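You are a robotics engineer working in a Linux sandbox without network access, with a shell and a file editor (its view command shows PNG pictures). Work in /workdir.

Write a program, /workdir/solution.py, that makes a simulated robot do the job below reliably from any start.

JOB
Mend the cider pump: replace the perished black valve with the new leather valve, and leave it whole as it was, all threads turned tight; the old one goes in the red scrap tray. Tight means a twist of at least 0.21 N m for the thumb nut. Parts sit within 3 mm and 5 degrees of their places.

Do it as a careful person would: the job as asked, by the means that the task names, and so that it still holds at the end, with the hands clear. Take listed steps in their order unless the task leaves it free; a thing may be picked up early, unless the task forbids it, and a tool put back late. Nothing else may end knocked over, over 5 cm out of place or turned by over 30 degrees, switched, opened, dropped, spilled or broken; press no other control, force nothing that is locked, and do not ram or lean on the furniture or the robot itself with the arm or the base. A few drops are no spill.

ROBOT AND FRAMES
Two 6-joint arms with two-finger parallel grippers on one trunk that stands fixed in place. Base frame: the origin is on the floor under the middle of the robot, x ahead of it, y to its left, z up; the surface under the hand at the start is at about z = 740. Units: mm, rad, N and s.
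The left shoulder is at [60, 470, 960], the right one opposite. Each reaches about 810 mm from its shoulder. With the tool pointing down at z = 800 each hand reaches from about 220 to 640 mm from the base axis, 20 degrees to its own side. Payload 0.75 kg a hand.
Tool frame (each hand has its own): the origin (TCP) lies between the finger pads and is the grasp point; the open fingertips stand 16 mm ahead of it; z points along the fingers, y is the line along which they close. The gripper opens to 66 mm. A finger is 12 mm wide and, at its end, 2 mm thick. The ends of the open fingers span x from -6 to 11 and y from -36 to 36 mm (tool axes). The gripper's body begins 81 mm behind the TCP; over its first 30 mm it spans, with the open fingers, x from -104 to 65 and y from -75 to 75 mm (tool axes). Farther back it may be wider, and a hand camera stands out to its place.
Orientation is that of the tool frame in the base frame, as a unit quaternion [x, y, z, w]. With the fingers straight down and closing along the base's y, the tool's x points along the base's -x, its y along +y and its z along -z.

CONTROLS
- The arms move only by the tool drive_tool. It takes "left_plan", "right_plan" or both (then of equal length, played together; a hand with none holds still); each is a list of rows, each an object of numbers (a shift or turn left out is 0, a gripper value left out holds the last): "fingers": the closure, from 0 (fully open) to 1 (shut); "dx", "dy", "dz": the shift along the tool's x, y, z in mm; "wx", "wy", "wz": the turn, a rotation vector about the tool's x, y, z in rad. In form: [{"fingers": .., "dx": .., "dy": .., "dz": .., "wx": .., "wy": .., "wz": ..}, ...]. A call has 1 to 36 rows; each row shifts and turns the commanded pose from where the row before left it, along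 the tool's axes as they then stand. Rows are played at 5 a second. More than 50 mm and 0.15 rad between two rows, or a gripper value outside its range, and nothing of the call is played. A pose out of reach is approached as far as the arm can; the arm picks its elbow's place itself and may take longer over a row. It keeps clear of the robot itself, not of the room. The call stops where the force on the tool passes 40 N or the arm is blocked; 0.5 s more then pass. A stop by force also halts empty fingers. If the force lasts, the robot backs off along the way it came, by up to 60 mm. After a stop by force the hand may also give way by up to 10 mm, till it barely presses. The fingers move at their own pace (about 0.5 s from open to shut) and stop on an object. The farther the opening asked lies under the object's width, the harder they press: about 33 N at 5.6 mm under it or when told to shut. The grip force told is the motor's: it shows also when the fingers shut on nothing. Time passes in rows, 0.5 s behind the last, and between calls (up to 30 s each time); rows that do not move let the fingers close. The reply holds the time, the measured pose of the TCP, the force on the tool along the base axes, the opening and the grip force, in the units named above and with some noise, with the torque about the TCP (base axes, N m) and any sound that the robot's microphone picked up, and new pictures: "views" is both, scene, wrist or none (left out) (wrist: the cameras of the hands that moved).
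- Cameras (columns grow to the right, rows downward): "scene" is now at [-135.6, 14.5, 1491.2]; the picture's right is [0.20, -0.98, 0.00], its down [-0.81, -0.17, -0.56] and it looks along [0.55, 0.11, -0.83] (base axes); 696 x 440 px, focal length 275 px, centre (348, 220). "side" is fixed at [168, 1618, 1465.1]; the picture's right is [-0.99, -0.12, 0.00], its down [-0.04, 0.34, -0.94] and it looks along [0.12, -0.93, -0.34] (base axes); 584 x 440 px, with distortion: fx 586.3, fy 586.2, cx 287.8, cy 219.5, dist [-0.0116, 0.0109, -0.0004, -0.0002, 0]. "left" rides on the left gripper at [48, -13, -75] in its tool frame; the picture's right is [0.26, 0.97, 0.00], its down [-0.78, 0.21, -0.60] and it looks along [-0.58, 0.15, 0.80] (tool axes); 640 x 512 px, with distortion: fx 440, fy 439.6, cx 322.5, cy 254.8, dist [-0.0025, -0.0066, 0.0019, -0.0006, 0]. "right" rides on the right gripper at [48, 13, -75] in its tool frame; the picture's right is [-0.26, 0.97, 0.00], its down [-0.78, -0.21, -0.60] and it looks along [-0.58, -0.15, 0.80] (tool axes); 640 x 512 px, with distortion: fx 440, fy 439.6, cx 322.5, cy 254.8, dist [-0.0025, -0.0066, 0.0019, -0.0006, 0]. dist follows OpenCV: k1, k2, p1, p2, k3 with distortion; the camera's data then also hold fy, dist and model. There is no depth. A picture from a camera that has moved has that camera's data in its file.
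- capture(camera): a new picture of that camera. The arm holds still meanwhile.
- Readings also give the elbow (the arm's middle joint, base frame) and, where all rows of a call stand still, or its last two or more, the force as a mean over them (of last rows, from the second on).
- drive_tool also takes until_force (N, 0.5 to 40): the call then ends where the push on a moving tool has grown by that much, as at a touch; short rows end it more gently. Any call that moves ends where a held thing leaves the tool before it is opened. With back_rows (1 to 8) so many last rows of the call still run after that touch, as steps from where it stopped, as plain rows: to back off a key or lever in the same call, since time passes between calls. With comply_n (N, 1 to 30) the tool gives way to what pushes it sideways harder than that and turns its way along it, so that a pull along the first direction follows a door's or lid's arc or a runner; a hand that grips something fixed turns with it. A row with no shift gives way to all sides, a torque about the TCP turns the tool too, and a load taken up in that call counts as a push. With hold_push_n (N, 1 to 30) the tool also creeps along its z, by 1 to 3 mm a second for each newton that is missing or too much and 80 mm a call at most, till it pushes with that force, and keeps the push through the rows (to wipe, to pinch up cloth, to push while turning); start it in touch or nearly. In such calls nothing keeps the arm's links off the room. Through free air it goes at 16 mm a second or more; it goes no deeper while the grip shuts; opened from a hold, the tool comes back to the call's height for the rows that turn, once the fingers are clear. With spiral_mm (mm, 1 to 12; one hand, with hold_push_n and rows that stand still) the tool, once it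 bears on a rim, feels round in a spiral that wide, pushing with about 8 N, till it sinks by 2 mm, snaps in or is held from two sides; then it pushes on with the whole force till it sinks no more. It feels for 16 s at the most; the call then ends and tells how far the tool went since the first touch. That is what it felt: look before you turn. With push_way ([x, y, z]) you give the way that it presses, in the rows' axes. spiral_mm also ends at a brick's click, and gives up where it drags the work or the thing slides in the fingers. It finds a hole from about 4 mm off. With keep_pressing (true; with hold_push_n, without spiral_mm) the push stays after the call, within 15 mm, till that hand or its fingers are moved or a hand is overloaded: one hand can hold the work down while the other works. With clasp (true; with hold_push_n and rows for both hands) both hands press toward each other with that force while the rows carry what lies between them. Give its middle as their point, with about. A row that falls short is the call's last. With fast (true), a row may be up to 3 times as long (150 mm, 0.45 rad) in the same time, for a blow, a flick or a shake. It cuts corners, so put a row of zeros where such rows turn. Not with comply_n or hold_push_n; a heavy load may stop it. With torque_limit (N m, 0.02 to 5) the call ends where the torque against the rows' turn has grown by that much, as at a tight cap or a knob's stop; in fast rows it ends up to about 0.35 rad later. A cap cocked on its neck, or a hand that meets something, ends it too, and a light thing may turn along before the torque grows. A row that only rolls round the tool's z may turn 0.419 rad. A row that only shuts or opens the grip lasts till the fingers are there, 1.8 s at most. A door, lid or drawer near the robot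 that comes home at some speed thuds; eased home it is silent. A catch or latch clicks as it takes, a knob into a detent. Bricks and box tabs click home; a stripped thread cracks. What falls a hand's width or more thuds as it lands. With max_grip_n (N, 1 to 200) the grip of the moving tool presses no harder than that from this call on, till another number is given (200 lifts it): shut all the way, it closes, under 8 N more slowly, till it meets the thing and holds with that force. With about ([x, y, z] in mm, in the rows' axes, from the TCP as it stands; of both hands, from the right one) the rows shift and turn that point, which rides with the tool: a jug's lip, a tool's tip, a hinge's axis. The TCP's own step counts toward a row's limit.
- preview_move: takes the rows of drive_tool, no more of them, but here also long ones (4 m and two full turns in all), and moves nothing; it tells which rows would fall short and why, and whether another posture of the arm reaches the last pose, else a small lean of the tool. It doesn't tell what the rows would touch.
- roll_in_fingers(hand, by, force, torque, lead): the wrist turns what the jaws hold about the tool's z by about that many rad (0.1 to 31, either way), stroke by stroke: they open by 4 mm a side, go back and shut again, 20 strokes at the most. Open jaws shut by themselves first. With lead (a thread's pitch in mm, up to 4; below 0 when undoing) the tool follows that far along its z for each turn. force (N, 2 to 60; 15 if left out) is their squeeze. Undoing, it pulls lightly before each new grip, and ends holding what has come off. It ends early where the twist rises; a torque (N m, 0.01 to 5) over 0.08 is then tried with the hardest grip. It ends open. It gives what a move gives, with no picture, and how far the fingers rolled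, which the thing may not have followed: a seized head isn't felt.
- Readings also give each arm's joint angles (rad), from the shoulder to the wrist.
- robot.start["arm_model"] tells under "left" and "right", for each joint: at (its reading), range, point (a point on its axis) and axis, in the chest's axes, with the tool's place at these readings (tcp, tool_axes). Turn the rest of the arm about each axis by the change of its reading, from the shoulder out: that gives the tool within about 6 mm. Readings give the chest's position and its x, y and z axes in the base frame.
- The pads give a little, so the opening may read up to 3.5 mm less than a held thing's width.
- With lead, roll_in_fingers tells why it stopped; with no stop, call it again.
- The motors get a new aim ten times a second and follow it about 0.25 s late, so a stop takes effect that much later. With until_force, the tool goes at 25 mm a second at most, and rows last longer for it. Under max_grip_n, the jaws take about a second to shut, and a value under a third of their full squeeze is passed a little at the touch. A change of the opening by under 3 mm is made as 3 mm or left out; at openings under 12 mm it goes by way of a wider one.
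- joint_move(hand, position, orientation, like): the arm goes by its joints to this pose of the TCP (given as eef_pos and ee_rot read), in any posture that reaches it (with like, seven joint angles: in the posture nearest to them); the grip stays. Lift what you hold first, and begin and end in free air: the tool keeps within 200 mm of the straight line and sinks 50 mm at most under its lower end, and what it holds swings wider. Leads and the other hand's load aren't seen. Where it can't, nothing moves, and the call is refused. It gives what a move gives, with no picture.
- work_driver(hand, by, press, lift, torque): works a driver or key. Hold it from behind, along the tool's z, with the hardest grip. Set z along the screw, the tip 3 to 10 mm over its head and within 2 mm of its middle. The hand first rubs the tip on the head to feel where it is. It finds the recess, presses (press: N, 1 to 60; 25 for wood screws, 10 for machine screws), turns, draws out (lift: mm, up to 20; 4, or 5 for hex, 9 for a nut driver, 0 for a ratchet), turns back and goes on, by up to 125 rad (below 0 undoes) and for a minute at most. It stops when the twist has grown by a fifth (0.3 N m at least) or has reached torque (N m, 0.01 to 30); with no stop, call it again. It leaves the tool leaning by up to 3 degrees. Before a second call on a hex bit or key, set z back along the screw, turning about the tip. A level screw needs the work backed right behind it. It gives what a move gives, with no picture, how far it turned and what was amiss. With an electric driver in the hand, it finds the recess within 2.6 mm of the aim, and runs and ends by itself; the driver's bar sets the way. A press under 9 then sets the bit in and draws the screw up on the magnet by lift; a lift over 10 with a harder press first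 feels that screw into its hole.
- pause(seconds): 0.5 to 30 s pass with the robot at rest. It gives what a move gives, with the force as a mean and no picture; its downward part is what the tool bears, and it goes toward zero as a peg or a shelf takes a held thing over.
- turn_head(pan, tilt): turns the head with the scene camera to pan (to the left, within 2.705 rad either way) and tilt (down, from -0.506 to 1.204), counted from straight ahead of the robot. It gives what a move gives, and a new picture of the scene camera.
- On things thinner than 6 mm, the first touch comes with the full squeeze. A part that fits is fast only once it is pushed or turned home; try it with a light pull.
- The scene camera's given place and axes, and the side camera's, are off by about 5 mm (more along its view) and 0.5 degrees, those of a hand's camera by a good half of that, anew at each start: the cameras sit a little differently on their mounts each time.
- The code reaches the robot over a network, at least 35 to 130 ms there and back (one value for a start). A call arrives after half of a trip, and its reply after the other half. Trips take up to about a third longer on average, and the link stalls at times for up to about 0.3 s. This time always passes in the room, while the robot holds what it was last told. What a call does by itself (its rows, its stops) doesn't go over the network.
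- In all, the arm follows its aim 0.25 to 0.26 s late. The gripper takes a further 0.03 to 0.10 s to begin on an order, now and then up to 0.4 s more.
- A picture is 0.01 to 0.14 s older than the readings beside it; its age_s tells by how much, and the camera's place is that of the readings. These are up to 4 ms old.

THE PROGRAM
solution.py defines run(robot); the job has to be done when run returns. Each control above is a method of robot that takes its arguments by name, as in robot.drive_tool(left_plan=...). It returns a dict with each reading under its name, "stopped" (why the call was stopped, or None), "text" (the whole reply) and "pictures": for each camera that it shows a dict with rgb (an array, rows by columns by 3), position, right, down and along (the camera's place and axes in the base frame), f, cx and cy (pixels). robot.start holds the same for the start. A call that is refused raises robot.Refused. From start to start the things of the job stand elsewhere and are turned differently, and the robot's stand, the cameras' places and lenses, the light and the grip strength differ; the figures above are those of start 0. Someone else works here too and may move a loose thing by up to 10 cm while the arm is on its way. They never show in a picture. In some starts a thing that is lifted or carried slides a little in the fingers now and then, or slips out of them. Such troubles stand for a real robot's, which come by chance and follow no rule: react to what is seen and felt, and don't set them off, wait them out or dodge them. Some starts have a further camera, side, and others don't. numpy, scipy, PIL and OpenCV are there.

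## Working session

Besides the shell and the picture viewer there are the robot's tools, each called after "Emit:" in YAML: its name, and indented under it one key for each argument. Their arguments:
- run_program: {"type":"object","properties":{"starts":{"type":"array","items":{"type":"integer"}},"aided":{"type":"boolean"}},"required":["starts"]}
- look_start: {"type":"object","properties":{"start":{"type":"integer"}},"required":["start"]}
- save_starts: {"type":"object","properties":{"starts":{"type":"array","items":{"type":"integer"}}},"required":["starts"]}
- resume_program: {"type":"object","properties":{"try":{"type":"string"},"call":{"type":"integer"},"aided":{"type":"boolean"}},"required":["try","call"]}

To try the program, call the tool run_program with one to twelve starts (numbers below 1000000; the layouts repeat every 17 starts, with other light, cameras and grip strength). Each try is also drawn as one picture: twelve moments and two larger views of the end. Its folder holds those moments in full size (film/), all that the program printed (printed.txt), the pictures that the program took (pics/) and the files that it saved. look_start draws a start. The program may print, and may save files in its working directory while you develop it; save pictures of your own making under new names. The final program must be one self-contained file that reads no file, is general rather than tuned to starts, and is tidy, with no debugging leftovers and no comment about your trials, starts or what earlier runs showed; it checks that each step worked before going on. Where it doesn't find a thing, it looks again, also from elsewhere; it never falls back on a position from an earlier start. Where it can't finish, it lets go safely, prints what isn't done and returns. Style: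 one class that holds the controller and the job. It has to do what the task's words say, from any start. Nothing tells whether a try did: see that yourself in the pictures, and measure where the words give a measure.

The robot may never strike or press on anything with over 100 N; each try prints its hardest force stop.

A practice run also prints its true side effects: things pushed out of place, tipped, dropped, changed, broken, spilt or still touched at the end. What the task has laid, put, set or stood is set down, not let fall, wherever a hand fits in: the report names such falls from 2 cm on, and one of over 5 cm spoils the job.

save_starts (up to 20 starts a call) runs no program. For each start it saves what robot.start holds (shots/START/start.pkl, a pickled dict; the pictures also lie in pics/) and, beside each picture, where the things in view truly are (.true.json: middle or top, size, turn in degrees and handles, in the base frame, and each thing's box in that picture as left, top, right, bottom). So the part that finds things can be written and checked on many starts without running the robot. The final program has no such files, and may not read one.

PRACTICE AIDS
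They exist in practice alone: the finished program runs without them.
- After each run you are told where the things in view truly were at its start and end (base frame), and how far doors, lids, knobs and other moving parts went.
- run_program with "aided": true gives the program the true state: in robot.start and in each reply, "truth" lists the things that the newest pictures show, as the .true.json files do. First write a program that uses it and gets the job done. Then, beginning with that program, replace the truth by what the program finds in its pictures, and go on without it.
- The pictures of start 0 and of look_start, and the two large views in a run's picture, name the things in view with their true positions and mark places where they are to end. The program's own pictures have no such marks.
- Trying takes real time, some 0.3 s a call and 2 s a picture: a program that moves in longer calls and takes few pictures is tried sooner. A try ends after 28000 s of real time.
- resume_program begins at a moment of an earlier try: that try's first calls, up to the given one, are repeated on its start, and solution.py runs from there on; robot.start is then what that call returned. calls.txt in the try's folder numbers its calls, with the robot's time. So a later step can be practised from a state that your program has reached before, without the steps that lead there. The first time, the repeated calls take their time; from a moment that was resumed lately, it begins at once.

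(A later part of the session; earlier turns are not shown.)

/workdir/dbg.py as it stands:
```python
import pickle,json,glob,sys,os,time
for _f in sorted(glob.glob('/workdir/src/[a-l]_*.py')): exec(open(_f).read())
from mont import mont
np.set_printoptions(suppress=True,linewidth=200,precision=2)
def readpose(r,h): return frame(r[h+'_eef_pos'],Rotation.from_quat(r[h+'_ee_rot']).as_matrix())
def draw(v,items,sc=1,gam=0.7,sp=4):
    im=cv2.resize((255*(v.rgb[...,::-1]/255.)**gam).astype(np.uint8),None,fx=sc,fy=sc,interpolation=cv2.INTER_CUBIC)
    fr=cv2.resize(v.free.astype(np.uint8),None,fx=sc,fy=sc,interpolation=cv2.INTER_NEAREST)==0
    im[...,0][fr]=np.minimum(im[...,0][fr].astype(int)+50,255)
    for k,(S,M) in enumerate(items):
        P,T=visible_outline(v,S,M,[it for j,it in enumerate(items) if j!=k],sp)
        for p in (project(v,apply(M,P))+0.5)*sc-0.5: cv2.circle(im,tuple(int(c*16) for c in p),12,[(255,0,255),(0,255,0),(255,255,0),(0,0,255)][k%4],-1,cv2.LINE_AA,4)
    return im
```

Emit:
run_program:
  starts: [1,2,4,6,8,10,11,13]
  aided: true

```text
start 1: the program ran to its end; ended at 1013 s after 713 calls; force stops 0; side effects: none; picture: runs/046_start1/film.png
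truly, at the start (base frame, mm): cider pump foot middle [463.0, 55.0, 822.0], turned -62.0 degrees; new leather valve middle [503.0, 322.0, 753.0], turned -91.0 degrees; copper barrel middle [463.0, 55.0, 836.0], turned -62.0 degrees; pump plunger middle [463.0, 55.0, 875.0], turned -62.0 degrees; pump head middle [447.0, 46.0, 899.0], turned -62.0 degrees; thumb nut middle [435.0, 106.0, 905.0], turned -62.0 degrees; thumb nut middle [490.0, 4.0, 905.0], turned -62.0 degrees; plunger grip middle [463.0, 55.0, 946.0], turned -62.0 degrees; red scrap tray top [518.0, -224.0, 744.0], turned -88.0 degrees; red scrap tray middle [518.0, -224.0, 752.0], turned -88.0 degrees
truly, at the end (base frame, mm): cider pump foot middle [462.0, 55.0, 822.0], turned -61.0 degrees; new leather valve middle [250.0, 242.0, 749.0], turned -93.0 degrees; copper barrel middle [462.0, 55.0, 836.0], turned -61.0 degrees; pump plunger middle [295.0, 467.0, 802.0], turned -69.0 degrees; pump head middle [278.0, 461.0, 779.0], turned -69.0 degrees; thumb nut middle [410.0, 204.0, 749.0], turned -122.0 degrees; thumb nut middle [379.0, -194.0, 749.0], turned 179.0 degrees; plunger grip middle [295.0, 467.0, 873.0], turned -69.0 degrees; red scrap tray top [518.0, -224.0, 744.0], turned -88.0 degrees; white spares dish middle [503.0, 322.0, 746.0], turned -91.0 degrees; red scrap tray middle [518.0, -224.0, 752.0], turned -88.0 degrees
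t1013 #645 t898 TELL plunger believed [304.6 396.1 815.2] tilt 0.00 ([295.0, 399.0, 802.0], 0) | #674 t948 TELL plunger believed [305.4 464.2 814.7] tilt 0.00 ([295.0, 467.0, 802.0], 0) | #711 t1007 TELL new valve believed [256.7 240.4 750.9] tilt 0.00 ([250.0, 242.0, 749.0], 0)

start 2: the program ran to its end; ended at 557 s after 344 calls; force stops 0; side effects: none; picture: runs/046_start2/film.png
truly, at the start (base frame, mm): cider pump foot middle [397.0, 36.0, 822.0], turned -105.0 degrees; new leather valve middle [455.0, 404.0, 753.0], turned -91.0 degrees; copper barrel middle [397.0, 36.0, 836.0], turned -105.0 degrees; pump plunger middle [397.0, 36.0, 875.0], turned -105.0 degrees; pump head middle [379.0, 41.0, 899.0], turned -105.0 degrees; thumb nut middle [412.0, 92.0, 905.0], turned -105.0 degrees; thumb nut middle [382.0, -20.0, 905.0], turned -105.0 degrees; plunger grip middle [397.0, 36.0, 946.0], turned -105.0 degrees; red scrap tray top [482.0, -178.0, 744.0], turned -89.0 degrees; red scrap tray middle [482.0, -178.0, 752.0], turned -89.0 degrees
truly, at the end (base frame, mm): cider pump foot middle [398.0, 36.0, 822.0], turned -105.0 degrees; new leather valve middle [269.0, 476.0, 749.0], turned -130.0 degrees; copper barrel middle [398.0, 36.0, 836.0], turned -105.0 degrees; pump plunger middle [299.0, 270.0, 802.0], turned -69.0 degrees; pump head middle [282.0, 263.0, 779.0], turned -69.0 degrees; thumb nut middle [447.0, 245.0, 749.0], turned 133.0 degrees; thumb nut middle [450.0, -315.0, 749.0], turned 122.0 degrees; plunger grip middle [299.0, 270.0, 873.0], turned -69.0 degrees; red scrap tray top [482.0, -178.0, 744.0], turned -89.0 degrees; white spares dish middle [455.0, 404.0, 746.0], turned -91.0 degrees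; red scrap tray middle [482.0, -178.0, 752.0], turned -89.0 degrees
t557 #284 t471 TELL plunger believed [295.6 216.  815.4] tilt 0.00 ([293.0, 220.0, 802.0], 0) | #311 t507 TELL plunger believed [301.7 265.9 815.5] tilt 0.00 ([299.0, 270.0, 802.0], 0) | #342 t552 TELL new valve believed [272.2 472.4 748.5] tilt 0.00 ([269.0, 476.0, 749.0], 0)

start 4: the program ran to its end; ended at 548 s after 355 calls; force stops 0; side effects: none; picture: runs/046_start4/film.png
truly, at the start (base frame, mm): cider pump foot middle [394.0, 75.0, 822.0], turned -79.0 degrees; new leather valve middle [500.0, 340.0, 753.0], turned -90.0 degrees; copper barrel middle [394.0, 75.0, 836.0], turned -79.0 degrees; pump plunger middle [394.0, 75.0, 875.0], turned -79.0 degrees; pump head middle [376.0, 71.0, 899.0], turned -79.0 degrees; thumb nut middle [382.0, 132.0, 905.0], turned -79.0 degrees; thumb nut middle [405.0, 18.0, 905.0], turned -79.0 degrees; plunger grip middle [394.0, 75.0, 946.0], turned -79.0 degrees; red scrap tray top [558.0, -254.0, 744.0], turned -86.0 degrees; white spares dish middle [500.0, 340.0, 746.0], turned -90.0 degrees
truly, at the end (base frame, mm): cider pump foot middle [393.0, 75.0, 822.0], turned -79.0 degrees; new leather valve middle [295.0, 233.0, 749.0], turned -148.0 degrees; copper barrel middle [394.0, 75.0, 836.0], turned -79.0 degrees; pump plunger middle [318.0, 401.0, 802.0], turned -16.0 degrees; pump head middle [313.0, 383.0, 779.0], turned -16.0 degrees; thumb nut middle [357.0, 271.0, 749.0], turned -158.0 degrees; thumb nut middle [356.0, 348.0, 749.0], turned 178.0 degrees; plunger grip middle [318.0, 401.0, 873.0], turned -16.0 degrees; red scrap tray top [558.0, -254.0, 744.0], turned -86.0 degrees; white spares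 dish middle [500.0, 340.0, 746.0], turned -90.0 degrees; red scrap tray middle [558.0, -254.0, 752.0], turned -86.0 degrees
t548 #293 t453 TELL plunger believed [307.1 367.7 814.1] tilt 0.00 ([316.0, 354.0, 802.0], 0) | #322 t499 TELL plunger believed [309.3 413.6 813.3] tilt 0.00 ([318.0, 401.0, 802.0], 0) | #353 t543 TELL new valve believed [288.7 242.5 746.9] tilt 0.00 ([295.0, 233.0, 749.0], 0)

start 6: the program ran to its end; ended at 575 s after 370 calls; force stops 0; side effects: none; picture: runs/046_start6/film.png
truly, at the start (base frame, mm): cider pump foot middle [405.0, 74.0, 822.0], turned -64.0 degrees; new leather valve middle [454.0, 334.0, 753.0], turned -85.0 degrees; copper barrel middle [405.0, 74.0, 836.0], turned -64.0 degrees; pump plunger middle [405.0, 74.0, 875.0], turned -64.0 degrees; pump head middle [389.0, 66.0, 899.0], turned -64.0 degrees; thumb nut middle [380.0, 126.0, 905.0], turned -64.0 degrees; thumb nut middle [430.0, 21.0, 905.0], turned -64.0 degrees; plunger grip middle [405.0, 73.0, 946.0], turned -64.0 degrees; red scrap tray top [502.0, -308.0, 744.0], turned -109.0 degrees
truly, at the end (base frame, mm): cider pump foot middle [405.0, 73.0, 822.0], turned -64.0 degrees; new leather valve middle [324.0, 399.0, 749.0], turned -72.0 degrees; copper barrel middle [405.0, 74.0, 836.0], turned -64.0 degrees; pump plunger middle [264.0, 470.0, 802.0], turned 11.0 degrees; pump head middle [268.0, 453.0, 779.0], turned 12.0 degrees; thumb nut middle [320.0, 243.0, 749.0], turned 172.0 degrees; thumb nut middle [319.0, 324.0, 749.0], turned -14.0 degrees; plunger grip middle [264.0, 470.0, 873.0], turned 11.0 degrees; red scrap tray top [502.0, -308.0, 744.0], turned -109.0 degrees; white spares dish middle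 [454.0, 334.0, 746.0], turned -85.0 degrees; red scrap tray middle [502.0, -308.0, 752.0], turned -109.0 degrees
t575 #307 t479 TELL plunger believed [294.4 411.2 815.1] tilt 0.00 ([297.0, 412.0, 802.0], 0) | #336 t515 TELL plunger believed [259.8 469.3 813.3] tilt 0.00 ([264.0, 470.0, 802.0], 0) | #368 t570 TELL new valve believed [321.4 396.7 747.7] tilt 0.00 ([324.0, 399.0, 749.0], 0)

start 8: the program ran to its end; ended at 1759 s after 685 calls; force stops 0; side effects: cp head is still touched; picture: runs/046_start8/film.png
truly, at the start (base frame, mm): cider pump foot middle [413.0, 61.0, 822.0], turned -77.0 degrees; new leather valve middle [500.0, 333.0, 753.0], turned -93.0 degrees; copper barrel middle [413.0, 61.0, 836.0], turned -77.0 degrees; pump plunger middle [413.0, 61.0, 875.0], turned -77.0 degrees; pump head middle [395.0, 57.0, 899.0], turned -77.0 degrees; thumb nut middle [399.0, 117.0, 905.0], turned -77.0 degrees; thumb nut middle [426.0, 4.0, 905.0], turned -77.0 degrees; plunger grip middle [413.0, 61.0, 946.0], turned -77.0 degrees; red scrap tray top [588.0, -258.0, 744.0], turned -75.0 degrees
truly, at the end (base frame, mm): cider pump foot middle [414.0, 61.0, 822.0], turned -76.0 degrees; new leather valve middle [500.0, 333.0, 753.0], turned -93.0 degrees; copper barrel middle [414.0, 61.0, 836.0], turned -76.0 degrees; pump plunger middle [201.0, 369.0, 728.0], turned 77.0 degrees; pump head middle [219.0, 357.0, 741.0], turned 122.0 degrees; thumb nut middle [413.0, 235.0, 749.0], turned -140.0 degrees; thumb nut middle [444.0, -165.0, 749.0], turned 99.0 degrees; plunger grip middle [205.0, 310.0, 766.0], turned 77.0 degrees; red scrap tray top [588.0, -258.0, 744.0], turned -75.0 degrees; white spares dish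 middle [500.0, 333.0, 746.0], turned -93.0 degrees
t1759 #553 t759 TELL plunger believed [343.  277.6 814.4] tilt 0.00 ([341.0, 272.0, 802.0], 0) | #660 t1498 Stopped step: I cannot find the plunger | #683 t1744 Stopped step: I cannot get at the fallen plunger

start 10: the program ran to its end; ended at 823 s after 424 calls; force stops 0; side effects: none; picture: runs/046_start10/film.png
truly, at the start (base frame, mm): cider pump foot middle [357.0, -36.0, 822.0], turned -87.0 degrees; new leather valve middle [450.0, 340.0, 753.0], turned -90.0 degrees; copper barrel middle [357.0, -36.0, 836.0], turned -87.0 degrees; pump plunger middle [357.0, -36.0, 875.0], turned -87.0 degrees; pump head middle [339.0, -37.0, 899.0], turned -87.0 degrees; thumb nut middle [354.0, 22.0, 905.0], turned -87.0 degrees; thumb nut middle [360.0, -93.0, 905.0], turned -87.0 degrees; plunger grip middle [357.0, -35.0, 946.0], turned -87.0 degrees; red scrap tray top [471.0, -245.0, 744.0], turned -84.0 degrees; red scrap tray middle [471.0, -245.0, 752.0], turned -84.0 degrees
truly, at the end (base frame, mm): cider pump foot middle [357.0, -35.0, 822.0], turned -87.0 degrees; new leather valve middle [241.0, 246.0, 749.0], turned -39.0 degrees; copper barrel middle [358.0, -35.0, 836.0], turned -87.0 degrees; pump plunger middle [257.0, -424.0, 802.0], turned -180.0 degrees; pump head middle [258.0, -406.0, 779.0], turned 179.0 degrees; thumb nut middle [444.0, 161.0, 749.0], turned -175.0 degrees; thumb nut middle [446.0, -397.0, 749.0], turned 85.0 degrees; plunger grip middle [257.0, -424.0, 873.0], turned -180.0 degrees; white spares dish middle [450.0, 340.0, 746.0], turned -90.0 degrees; red scrap tray middle [471.0, -245.0, 752.0], turned -84.0 degrees
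t823 #314 t584 TELL plunger believed [ 279.7 -451.7  814.1] tilt 0.00 ([280.0, -451.0, 802.0], 0) | #341 t619 TELL plunger believed [ 259.9 -424.2  816.1] tilt 0.00 ([257.0, -424.0, 802.0], 0) | #422 t816 Stopped step: I cannot find the new valve

start 11: the program ran to its end; ended at 637 s after 383 calls; force stops 0; side effects: none; picture: runs/046_start11/film.png
truly, at the start (base frame, mm): cider pump foot middle [388.0, 95.0, 822.0], turned -73.0 degrees; new leather valve middle [451.0, 299.0, 753.0], turned -91.0 degrees; copper barrel middle [388.0, 95.0, 836.0], turned -73.0 degrees; pump plunger middle [388.0, 95.0, 875.0], turned -73.0 degrees; pump head middle [370.0, 90.0, 899.0], turned -73.0 degrees; thumb nut middle [371.0, 151.0, 905.0], turned -73.0 degrees; thumb nut middle [404.0, 40.0, 905.0], turned -73.0 degrees; plunger grip middle [388.0, 95.0, 946.0], turned -73.0 degrees; red scrap tray top [538.0, -303.0, 744.0], turned -123.0 degrees; white spares dish middle [451.0, 299.0, 746.0], turned -91.0 degrees
truly, at the end (base frame, mm): cider pump foot middle [386.0, 94.0, 822.0], turned -74.0 degrees; new leather valve middle [347.0, 366.0, 749.0], turned 176.0 degrees; copper barrel middle [386.0, 94.0, 836.0], turned -74.0 degrees; pump plunger middle [276.0, 467.0, 802.0], turned 2.0 degrees; pump head middle [280.0, 450.0, 779.0], turned 11.0 degrees; thumb nut middle [344.0, 240.0, 749.0], turned -123.0 degrees; thumb nut middle [442.0, 437.0, 749.0], turned -106.0 degrees; plunger grip middle [276.0, 467.0, 873.0], turned 2.0 degrees; red scrap tray top [538.0, -303.0, 744.0], turned -123.0 degrees; white spares dish middle [451.0, 299.0, 746.0], turned -91.0 degrees; red scrap tray middle [538.0, -303.0, 752.0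], turned -123.0 degrees
t637 #289 t447 TELL plunger believed [321.  338.2 816. ] tilt 0.00 ([317.0, 336.0, 802.0], 0) | #352 t587 TELL plunger believed [280.4 469.7 813.7] tilt 0.00 ([276.0, 467.0, 802.0], 0) | #381 t632 TELL new valve believed [352.  368.2 748.6] tilt 0.00 ([347.0, 366.0, 749.0], 0)

start 13: the program ran to its end; ended at 1751 s after 413 calls; force stops 0; side effects: cp grip is still touched; picture: runs/046_start13/film.png
truly, at the start (base frame, mm): cider pump foot middle [419.0, -34.0, 822.0], turned -44.0 degrees; new leather valve middle [453.0, 219.0, 753.0], turned -93.0 degrees; copper barrel middle [419.0, -34.0, 836.0], turned -44.0 degrees; pump plunger middle [419.0, -34.0, 875.0], turned -44.0 degrees; pump head middle [406.0, -47.0, 899.0], turned -44.0 degrees; thumb nut middle [377.0, 6.0, 905.0], turned -44.0 degrees; thumb nut middle [461.0, -74.0, 905.0], turned -44.0 degrees; plunger grip middle [419.0, -34.0, 946.0], turned -44.0 degrees; red scrap tray top [502.0, -371.0, 744.0], turned -98.0 degrees; red scrap tray middle [502.0, -371.0, 752.0], turned -98.0 degrees; white spares dish middle [453.0, 219.0, 746.0], turned -93.0 degrees
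truly, at the end (base frame, mm): cider pump foot middle [419.0, -34.0, 822.0], turned -44.0 degrees; new leather valve middle [453.0, 219.0, 753.0], turned -93.0 degrees; copper barrel middle [419.0, -34.0, 836.0], turned -44.0 degrees; pump plunger middle [215.0, -274.0, 799.0], turned -36.0 degrees; pump head middle [223.0, -281.0, 772.0], turned -31.0 degrees; thumb nut middle [448.0, 400.0, 749.0], turned -107.0 degrees; thumb nut middle [448.0, -241.0, 749.0], turned 146.0 degrees; plunger grip middle [175.0, -300.0, 851.0], turned -36.0 degrees; red scrap tray top [502.0, -371.0, 744.0], turned -98.0 degrees; red scrap tray middle [502.0, -371.0, 752.0], turned -98.0 degrees; white spares dish middle [453.0, 219.0, 746.0], turned -93.0 degrees; striped shirt middle [621.0, 496.0, 770.0], its own corners (two of the hem, then the upper outer ends) [[633.0, 464.0, 749.0], [640.0, 490.0, 741.0], [708.0, 554.0, 741.0], [522.0, 469.0, 742.0]], the middle of its top edge [605.0, 540.0, 742.0], 21% lying open
t1751 #271 t466 TELL plunger believed [ 334.2 -173.3  815.5] tilt 0.00 ([336.0, -175.0, 802.0], 0) | #356 t1160 Stopped step: I cannot find the plunger | #411 t1741 Stopped step: I cannot find the plunger
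```

```bash
cd /workdir; for s in 1 2 4 6 8 10 11 13; do echo "== $s"; grep -E "DROP|RECOVER|FALLEN|Stopped|SOUND|TELL" runs/046_start$s/dev.txt | cut -c1-170; done
```

```text
== 1
  #635 t884 DROP plunger [304.8 394.1 867.9] tilt 0.00
  #638 t888 RECOVER plunger ['lution.py", line 985, in drive', 'y", line 1157, in notice_slips']
  #645 t898 TELL plunger believed [304.6 396.1 815.2] tilt 0.00 ([295.0, 399.0, 802.0], 0)
  #662 t922 DROP plunger [296.7 468.2 883.4] tilt 0.51
  #665 t926 RECOVER plunger ['lution.py", line 985, in drive', 'y", line 1157, in notice_slips']
  #674 t948 TELL plunger believed [305.4 464.2 814.7] tilt 0.00 ([295.0, 467.0, 802.0], 0)
  #692 t975 DROP new valve [303.3 273.5 798.6] tilt 1.30
  #695 t979 RECOVER new valve ['lution.py", line 985, in drive', 'y", line 1157, in notice_slips']
  #702 t993 RECOVER foot ['tion.py", line 2127, in follow', 'tion.py", line 1516, in follow']
  #711 t1007 TELL new valve believed [256.7 240.4 750.9] tilt 0.00 ([250.0, 242.0, 749.0], 0)
== 2
  #274 t458 DROP plunger [296.1 214.4 871.5] tilt 0.01
  #277 t462 RECOVER plunger ['lution.py", line 985, in drive', 'y", line 1157, in notice_slips']
  #284 t471 TELL plunger believed [295.6 216.  815.4] tilt 0.00 ([293.0, 220.0, 802.0], 0)
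  #301 t494 DROP plunger [299.9 254.1 873.3] tilt 0.32
  #304 t498 RECOVER plunger ['lution.py", line 985, in drive', 'y", line 1157, in notice_slips']
  #311 t507 TELL plunger believed [301.7 265.9 815.5] tilt 0.00 ([299.0, 270.0, 802.0], 0)
  #329 t533 DROP new valve [272.8 450.8 813.9] tilt 1.33
  #332 t537 RECOVER new valve ['lution.py", line 985, in drive', 'y", line 1157, in notice_slips']
  #342 t552 TELL new valve believed [272.2 472.4 748.5] tilt 0.00 ([269.0, 476.0, 749.0], 0)
== 4
  #283 t440 DROP plunger [308.2 363.2 890.8] tilt 0.01
  #286 t444 RECOVER plunger ['lution.py", line 985, in drive', 'y", line 1157, in notice_slips']
  #293 t453 TELL plunger believed [307.1 367.7 814.1] tilt 0.00 ([316.0, 354.0, 802.0], 0)
  #310 t476 DROP plunger [295.3 418.8 879.9] tilt 0.35
  #313 t479 RECOVER plunger ['lution.py", line 985, in drive', 'y", line 1157, in notice_slips']
  #322 t499 TELL plunger believed [309.3 413.6 813.3] tilt 0.00 ([318.0, 401.0, 802.0], 0)
  #339 t521 DROP new valve [287.3 238.8 781.2] tilt 0.00
  #342 t525 RECOVER new valve ['lution.py", line 985, in drive', 'y", line 1157, in notice_slips']
  #353 t543 TELL new valve believed [288.7 242.5 746.9] tilt 0.00 ([295.0, 233.0, 749.0], 0)
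== 6
  #297 t466 DROP plunger [295.5 408.8 863.4] tilt 0.00
  #300 t470 RECOVER plunger ['lution.py", line 985, in drive', 'y", line 1157, in notice_slips']
  #307 t479 TELL plunger believed [294.4 411.2 815.1] tilt 0.00 ([297.0, 412.0, 802.0], 0)
  #326 t504 DROP plunger [275.2 459.9 868.1] tilt 0.36
  #329 t508 RECOVER plunger ['lution.py", line 985, in drive', 'y", line 1157, in notice_slips']
  #336 t515 TELL plunger believed [259.8 469.3 813.3] tilt 0.00 ([264.0, 470.0, 802.0], 0)
  #353 t548 DROP new valve [365.5 428.1 799.8] tilt 1.61
  #356 t552 RECOVER new valve ['lution.py", line 985, in drive', 'y", line 1157, in notice_slips']
  #368 t570 TELL new valve believed [321.4 396.7 747.7] tilt 0.00 ([324.0, 399.0, 749.0], 0)
== 8
  #543 t746 DROP plunger [344.6 276.9 932.7] tilt 0.01
  #544 SOUND heard: thud
  #546 t750 RECOVER plunger ['lution.py", line 985, in drive', 'y", line 1157, in notice_slips']
  #553 t759 TELL plunger believed [343.  277.6 814.4] tilt 0.00 ([341.0, 272.0, 802.0], 0)
  #572 t785 DROP plunger [271.3 419.  864.2] tilt 0.41
  #575 t788 RECOVER plunger ['lution.py", line 985, in drive', 'y", line 1157, in notice_slips']
  #587 t876 take plunger left lean 0.02 merit 1.00 to FALLEN 0.72 way -1.96
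  #590 t884 RECOVER plunger ['lution.py", line 985, in drive', 'y", line 1157, in notice_slips']
  #595 t901 take plunger left lean 0.02 merit 1.00 to FALLEN 0.72 way -1.92
  #598 t910 RECOVER plunger ['lution.py", line 985, in drive', 'y", line 1157, in notice_slips']
  #603 t926 take plunger left lean 0.02 merit 1.00 to FALLEN 0.72 way -1.95
  #606 t934 RECOVER plunger ['lution.py", line 985, in drive', 'y", line 1157, in notice_slips']
  #660 t1498 Stopped step: I cannot find the plunger
  #683 t1744 Stopped step: I cannot get at the fallen plunger
== 10
  #264 t455 DROP plunger [ 299.3 -291.2  912.6] tilt 0.01
  #265 SOUND heard: thud
  #267 t458 RECOVER plunger ['lution.py", line 985, in drive', 'y", line 1157, in notice_slips']
  #277 t510 take plunger right lean 0.27 merit 1.00 to FALLEN 0.72 way 1.51
  #308 t579 RECOVER plunger ['lution.py", line 985, in drive', 'y", line 1157, in notice_slips']
  #314 t584 TELL plunger believed [ 279.7 -451.7  814.1] tilt 0.00 ([280.0, -451.0, 802.0], 0)
  #331 t608 DROP plunger [ 268.  -419.7  871.3] tilt 0.44
  #334 t612 RECOVER plunger ['lution.py", line 985, in drive', 'y", line 1157, in notice_slips']
  #341 t619 TELL plunger believed [ 259.9 -424.2  816.1] tilt 0.00 ([257.0, -424.0, 802.0], 0)
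  #361 t657 DROP new valve [269.9 276.6 796.6] tilt 1.22
  #364 t662 RECOVER new valve ['lution.py", line 985, in drive', 'y", line 1157, in notice_slips']
  #422 t816 Stopped step: I cannot find the new valve
== 11
  #279 t435 DROP plunger [318.2 336.3 908.4] tilt 0.01
  #280 SOUND heard: thud
  #282 t438 RECOVER plunger ['lution.py", line 985, in drive', 'y", line 1157, in notice_slips']
  #289 t447 TELL plunger believed [321.  338.2 816. ] tilt 0.00 ([317.0, 336.0, 802.0], 0)
  #307 t472 DROP plunger [266.3 466.2 888.3] tilt 0.52
  #310 t476 RECOVER plunger ['lution.py", line 985, in drive', 'y", line 1157, in notice_slips']
  #317 t483 take plunger left lean 0.02 merit 1.00 to FALLEN 0.72 way -1.46
  #348 t556 RECOVER plunger ['lution.py", line 985, in drive', 'y", line 1157, in notice_slips']
  #352 t587 TELL plunger believed [280.4 469.7 813.7] tilt 0.00 ([276.0, 467.0, 802.0], 0)
  #367 t610 DROP new valve [284.2 334.5 821. ] tilt 1.17
  #370 t614 RECOVER new valve ['lution.py", line 985, in drive', 'y", line 1157, in notice_slips']
  #381 t632 TELL new valve believed [352.  368.2 748.6] tilt 0.00 ([347.0, 366.0, 749.0], 0)
== 13
  #261 t452 DROP plunger [ 336.3 -173.9  913.5] tilt 0.01
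  #262 SOUND heard: thud
  #264 t456 RECOVER plunger ['lution.py", line 985, in drive', 'y", line 1157, in notice_slips']
  #271 t466 TELL plunger believed [ 334.2 -173.3  815.5] tilt 0.00 ([336.0, -175.0, 802.0], 0)
  #289 t492 DROP plunger [ 257.2 -236.3  877.2] tilt 0.45
  #292 t496 RECOVER plunger ['lution.py", line 985, in drive', 'y", line 1157, in notice_slips']
  #356 t1160 Stopped step: I cannot find the plunger
  #411 t1741 Stopped step: I cannot find the plunger
```

```bash
cd /workdir && sed -n '/DROP new valve/,$p' runs/046_start10/dev.txt | cut -c1-190 | head -40; echo; echo ==== 8; sed -n '/#572 t785 DROP/,/#612/p' runs/046_start8/dev.txt | cut -c1-200 | head -60; cat show.py
```

```text
  #361 t657 DROP new valve [269.9 276.6 796.6] tilt 1.22
  #364 t662 RECOVER new valve ['lution.py", line 985, in drive', 'y", line 1157, in notice_slips']
  #367 t669 went left [188.3 274.2 913.4] off [ 0.1 -0.7  0.6] 4s
  #368 t669 v53 new valve ok q0.69 c0.70 n122 d [244.6 243.7 738.5] tilt 1.2 err [ 1.4 -0.4 -1.5] true [241.0, 246.0, 749.0] yaw -39 tilt 0
  #368 t669 discover new valve 180 True tilt 0.00
  #369 t669 v54 new valve ok q0.69 c0.69 n122 d [244.4 243.7 739.1] tilt 1.1 err [ 1.3 -0.4 -0.9] true [241.0, 246.0, 749.0] yaw -39 tilt 0
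  #369 t669 discover new valve 40 True tilt 0.00
  #370 t673 went left [142.6 263.  912.5] off [0.2 0.5 1.5] 4s
  #371 t673 v55 new valve BAD q0.59 c0.91 n54 d [242.9 244.1 740.6] tilt 0.3 err [-0.2  0.1  0.6] true [241.0, 246.0, 749.0] yaw -39 tilt 0
  #371 t673 discover new valve 180 False tilt 0.00
  #372 t678 went left [  53.6  279.5 1098.4] off [ 0.1  0.3 -0. ] 4s
  #373 t678 v56 new valve ok q0.60 c0.73 n41 d [244.7 244.3 737.1] tilt 0.2 err [ 1.7  0.4 -2.9] true [241.0, 246.0, 749.0] yaw -39 tilt 0
  #373 t678 discover new valve 420 True tilt 0.00
  #374 t684 went left [142.9 263.5 910.5] off [ 1.6 -0.   1. ] 6s
  #375 t684 v57 new valve BAD q0.58 c0.90 n55 d [243.9 244.1 739.2] tilt 0.4 err [ 0.9  0.1 -0.8] true [241.0, 246.0, 749.0] yaw -39 tilt 0
  #375 t684 discover new valve 180 False tilt 0.00
  #376 t688 went left [ 106.   351.6 1098.4] off [1.4 0.1 0.1] 5s
  #377 t688 v58 new valve ok q0.64 c0.66 n59 d [245.3 242.5 735.8] tilt 0.1 err [ 2.2 -1.5 -4.2] true [241.0, 246.0, 749.0] yaw -39 tilt 0
  #377 t688 discover new valve 420 True tilt 0.00
  #378 t694 went left [143.4 261.8 909.2] off [-0.4  1.  -0.6] 6s
  #379 t694 v59 new valve BAD q0.51 c0.94 n49 d [241.8 244.1 742.6] tilt 0.2 err [-1.3  0.1  2.6] true [241.0, 246.0, 749.0] yaw -39 tilt 0
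  #379 t694 discover new valve 180 False tilt 0.00
  #380 t698 went left [ 112.5  110.4 1098.4] off [-0.6  0.8  1.9] 5s
  #381 t698 v60 new valve ok q0.64 c0.84 n59 d [244.2 247.  734.6] tilt 0.2 err [ 1.1  3.1 -5.4] true [241.0, 246.0, 749.0] yaw -39 tilt 0
  #381 t698 discover new valve 420 True tilt 0.00
  #382 t704 went left [142.3 265.9 908. ] off [ 1.6  0.5 -0.5] 6s
  #383 t704 v61 new valve BAD q0.54 c0.93 n50 d [240.3 244.5 744.3] tilt 0.4 err [-2.9  0.5  4.3] true [241.0, 246.0, 749.0] yaw -39 tilt 0
  #383 t704 discover new valve 179 False tilt 0.00
  #384 t709 went left [ 277.4  335.4 1098.4] off [ 0.1 -1.1  0. ] 5s
  #385 t709 v62 new valve BAD q0.06 c1.00 n25 d [267.9 581.3 757.8] tilt 180.0 err [ 24.8 337.3  -0.2] true [241.0, 246.0, 749.0] yaw -39 tilt 0
  #385 t709 discover new valve 420 False tilt 0.00
  #386 t715 went left [ 277.6   86.  1098.4] off [0.6 2.3 0.3] 6s
  #387 t715 v63 new valve BAD q0.35 c0.75 n40 d [ 312.1 -112.8  782.5] tilt 179.9 err [  69.  -356.8   24.5] true [241.0, 246.0, 749.0] yaw -39 tilt 0
  #387 t715 discover new valve 420 False tilt 0.00
  #388 t721 went left [ 300.  380. 1060.] off [ 1.4 -2.1 -1.1] 6s
  #389 t724 went right [ 112.5 -104.6 1100.7] off [-0.1  0.4  0.2] 3s
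  #390 t724 v64 new valve BAD q0.43 c0.85 n33 d [ 400.2 -117.   779.3] tilt 179.8 err [ 157.1 -361.    21.3] true [241.0, 246.0, 749.0] yaw -39 tilt 0
  #390 t724 discover new valve 420 False tilt 0.00
  #391 t730 went right [ 278.3  -80.3 1100.7] off [ 2.1 -2.9  1.3] 6s
  #392 t730 v65 new valve BAD q0.43 c0.38 n42 d [ 406.1 -116.3  779.1] tilt 179.9 err [ 163.1 -360.2   21.1] true [241.0, 246.0, 749.0] yaw -39 tilt 0

==== 8
  #572 t785 DROP plunger [271.3 419.  864.2] tilt 0.41
  #575 t788 RECOVER plunger ['lution.py", line 985, in drive', 'y", line 1157, in notice_slips']
  #578 t795 went left [ 142.3  372.7 1018.5] off [-0.7 -0.1 -0.3] 4s
  #579 t795 v73 plunger BAD q0.40 c0.66 n202 d [253.2 378.1 750.8] tilt 40.5 err [-7.5 34.9 15.3] true [229.0, 366.0, 783.0] yaw -5 tilt 66
  #579 t795 discover plunger 180 False tilt 0.72
  #580 t804 went left [  50.9  347.2 1090.1] off [ 1.4 -0.   0.6] 9s
  #581 t804 v74 plunger BAD q0.45 c0.65 n109 d [351.8 126.8 772.4] tilt 42.2 err [ 158.6 -262.3   35.6] true [229.0, 366.0, 783.0] yaw -5 tilt 66
  #581 t804 discover plunger 420 False tilt 0.72
  #582 t836 went left [ 115.   347.2 1090.1] off [-1.  -0.8  0.3] 31s
  #583 t836 v75 plunger ok q0.61 c0.73 n162 d [248.7 408.6 744.6] tilt 42.7 err [-2.4 -0.1  7.5] true [229.0, 366.0, 783.0] yaw -6 tilt 66
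  #583 t836 discover plunger 420 True tilt 0.72
  #584 t867 went left [107.7 327.3 997.8] off [0.4 0.1 0.9] 31s
  #585 t867 v76 plunger ok q0.54 c0.75 n174 d [241.7 407.  749.6] tilt 41.1 err [-3.1 -2.7 13.6] true [228.0, 366.0, 783.0] yaw -8 tilt 66
  #585 t867 discover plunger 180 True tilt 0.72
  #586 t876 went left [114.6 327.6 993.9] off [-0.5 -0.1  0.6] 9s
  #587 t876 v77 plunger ok q0.56 c0.68 n182 d [234.  402.4 765.3] tilt 41.9 err [-11.9  -7.5  28.8] true [228.0, 366.0, 783.0] yaw -8 tilt 66
  #587 t876 discover plunger 40 True tilt 0.72
  #587 t876 take plunger left lean 0.02 merit 1.00 to FALLEN 0.72 way -1.96
  #589 t884 went left [186.4 285.3 905.7] off [-0.   0.5 -0.2] 5s
  #590 t884 v78 plunger BAD q0.42 c0.88 n195 d [ 10.9   5.9 -15.5] tilt 41.5 err [-1.5 -2.2 12.7] true [228.0, 366.0, 783.0] yaw -8 tilt 66
  #590 t884 v78 plunger BAD q0.42 c0.85 n235 d [ 11.5   7.8 -14.9] tilt 44.4 err [-1.3 -2.7 11.1] true [228.0, 366.0, 783.0] yaw -8 tilt 66
  #590 t884 RECOVER plunger ['lution.py", line 985, in drive', 'y", line 1157, in notice_slips']
  #592 t892 went left [  98.4  320.3 1019.9] off [ 0.5 -0.4  0.9] 5s
  #593 t892 v79 plunger ok q0.55 c0.68 n159 d [237.7 405.4 755.8] tilt 41.9 err [-6.5 -4.1 19.3] true [228.0, 365.0, 783.0] yaw -8 tilt 66
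  #593 t892 discover plunger 180 True tilt 0.72
  #594 t901 went left [111.2 324.4 999. ] off [0.  0.1 0.7] 9s
  #595 t901 v80 plunger ok q0.51 c0.69 n178 d [235.6 404.  759.4] tilt 41.4 err [-8.7 -5.2 23.3] true [228.0, 365.0, 783.0] yaw -9 tilt 66
  #595 t901 discover plunger 40 True tilt 0.72
  #595 t901 take plunger left lean 0.02 merit 1.00 to FALLEN 0.72 way -1.92
  #597 t910 went left [192.9 285.8 900.6] off [-0.6  0.5 -1.2] 5s
  #598 t910 v81 plunger BAD q0.33 c0.74 n254 d [-1.4 -4.2  2.8] tilt 43.1 err [ -9.2 -11.5  24.6] true [228.0, 365.0, 783.0] yaw -9 tilt 66
  #598 t910 v81 plunger BAD q0.44 c0.87 n222 d [  9.6   5.9 -14. ] tilt 42.6 err [-0.5 -0.1  8.2] true [228.0, 365.0, 783.0] yaw -9 tilt 66
  #598 t910 RECOVER plunger ['lution.py", line 985, in drive', 'y", line 1157, in notice_slips']
  #600 t917 went left [ 102.2  321.9 1014.8] off [ 0.5 -0.1  0.4] 5s
  #601 t917 v82 plunger ok q0.55 c0.65 n169 d [233.9 402.  764.4] tilt 41.0 err [-11.7  -6.3  28.6] true [228.0, 365.0, 783.0] yaw -9 tilt 66
  #601 t917 discover plunger 180 True tilt 0.72
  #602 t926 went left [ 79.3 323.2 990.6] off [-0.3  0.8  1.5] 9s
  #603 t926 v83 plunger ok q0.50 c0.67 n168 d [248.4 407.9 751.7] tilt 41.5 err [ 2.6 -0.8 15.5] true [228.0, 365.0, 783.0] yaw -9 tilt 66
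  #603 t926 discover plunger 40 True tilt 0.72
  #603 t926 take plunger left lean 0.02 merit 1.00 to FALLEN 0.72 way -1.95
  #605 t934 went left [201.2 291.2 892.7] off [-0.3  0.2 -0. ] 5s
  #606 t934 v84 plunger BAD q0.35 c0.78 n222 d [-2.9 -0.  -5.6] tilt 40.9 err [-0.4 -0.7 10. ] true [228.0, 365.0, 783.0] yaw -9 tilt 66
  #606 t934 v84 plunger BAD q0.40 c0.83 n211 d [ 0.3  5.2 -4.2] tilt 42.5 err [ 3.3  3.  10.2] true [228.0, 365.0, 783.0] yaw -9 tilt 66
  #606 t934 RECOVER plunger ['lution.py", line 985, in drive', 'y", line 1157, in notice_slips']
  #608 t941 went left [ 113.1  326.3 1006.9] off [ 0.1 -0.3  0.1] 5s
  #609 t941 v85 plunger ok q0.57 c0.67 n177 d [234.7 401.7 762.2] tilt 39.9 err [-10.5  -5.9  27.2] true [228.0, 365.0, 783.0] yaw -9 tilt 66
  #609 t941 discover plunger 180 True tilt 0.72
  #610 t950 went left [ 80.9 324.6 990. ] off [ 0.5 -0.2  0.3] 9s
  #611 t950 v86 plunger BAD q0.46 c0.65 n170 d [246.8 407.5 752.8] tilt 41.2 err [ 1.3 -1.  16.8] true [228.0, 365.0, 783.0] yaw -9 tilt 66
  #611 t950 discover plunger 40 False tilt 0.72
  #613 t957 went left [  51.1  384.7 1090.1] off [0.9 0.9 1.4] 7s
  #614 t957 v87 plunger BAD q0.48 c0.73 n152 d [242.1 406.3 753.8] tilt 41.3 err [-4.1 -2.  17.8] true [228.0, 365.0, 783.0] yaw -8 tilt 66
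  #614 t957 discover plunger 420 False tilt 0.72
  #615 t986 went left [ 115.   347.2 1090.1] off [ 0.3 -0.   0.1] 29s
  #616 t986 v88 plunger ok q0.59 c0.65 n163 d [246.1 406.9 748.1] tilt 43.1 err [-4.5 -1.  10.7] true [228.0, 365.0, 783.0] yaw -8 tilt 66
  #616 t986 discover plunger 420 True tilt 0.72
  #617 t1016 went left [ 104.4  325.1 1000.6] off [-0.4  0.5 -0.1] 30s
  #618 t1016 v89 plunger ok q0.50 c0.78 n174 d [247.3 409.2 745.7] tilt 44.9 err [ 3.9 -2.9  7. ] true [227.0, 365.0, 783.0] yaw -8 tilt 67
  #618 t1016 discover plunger 179 True tilt 0.72
  #619 t1024 went left [119.8 322.9 983.9] off [ 0.1  0.2 -0.3] 8s
# show.py RUN cols scale [idx...] : logged views with the fitted outlines
from dbg import *
sys.modules["__main__"].Record=Record
def views(run):
    L=pickle.load(open(glob.glob('/workdir/runs/'+run+'*')[0]+'/log.pkl','rb'));out=[]
    for e in L['log']:
        v=Record(**e);v.rgb=cv2.imdecode(v.jpg,1);v.tone=cv2.GaussianBlur(16*np.sqrt(v.rgb.astype(np.float32)),(0,0),0.7);v.clues=None
        v.free=np.zeros(v.rgb.shape[:2],bool);v.free[5:-5,5:-5]=True;mask_fingers(v,v.mount,v.width);out.append(v)
    return out
def marked(v,sc=1):
    if not v.fits: return draw(v,[],sc)
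    v.pose=v.fits[-1][3]
    return draw(v,[(PARTS[n].solids if isinstance(al,bool) else al,v.pose@inverse(vp)@p) for n,al,p,vp,*_ in v.fits],sc,sp=7)
if __name__=='__main__':
    V=views(sys.argv[1]);idx=[int(a) for a in sys.argv[4:]] or range(len(V))
    mont([marked(V[i]) for i in idx],'v/m1.png',int(sys.argv[2]),float(sys.argv[3]),[f'{i} {V[i].h} {V[i].tag}' for i in idx])
```

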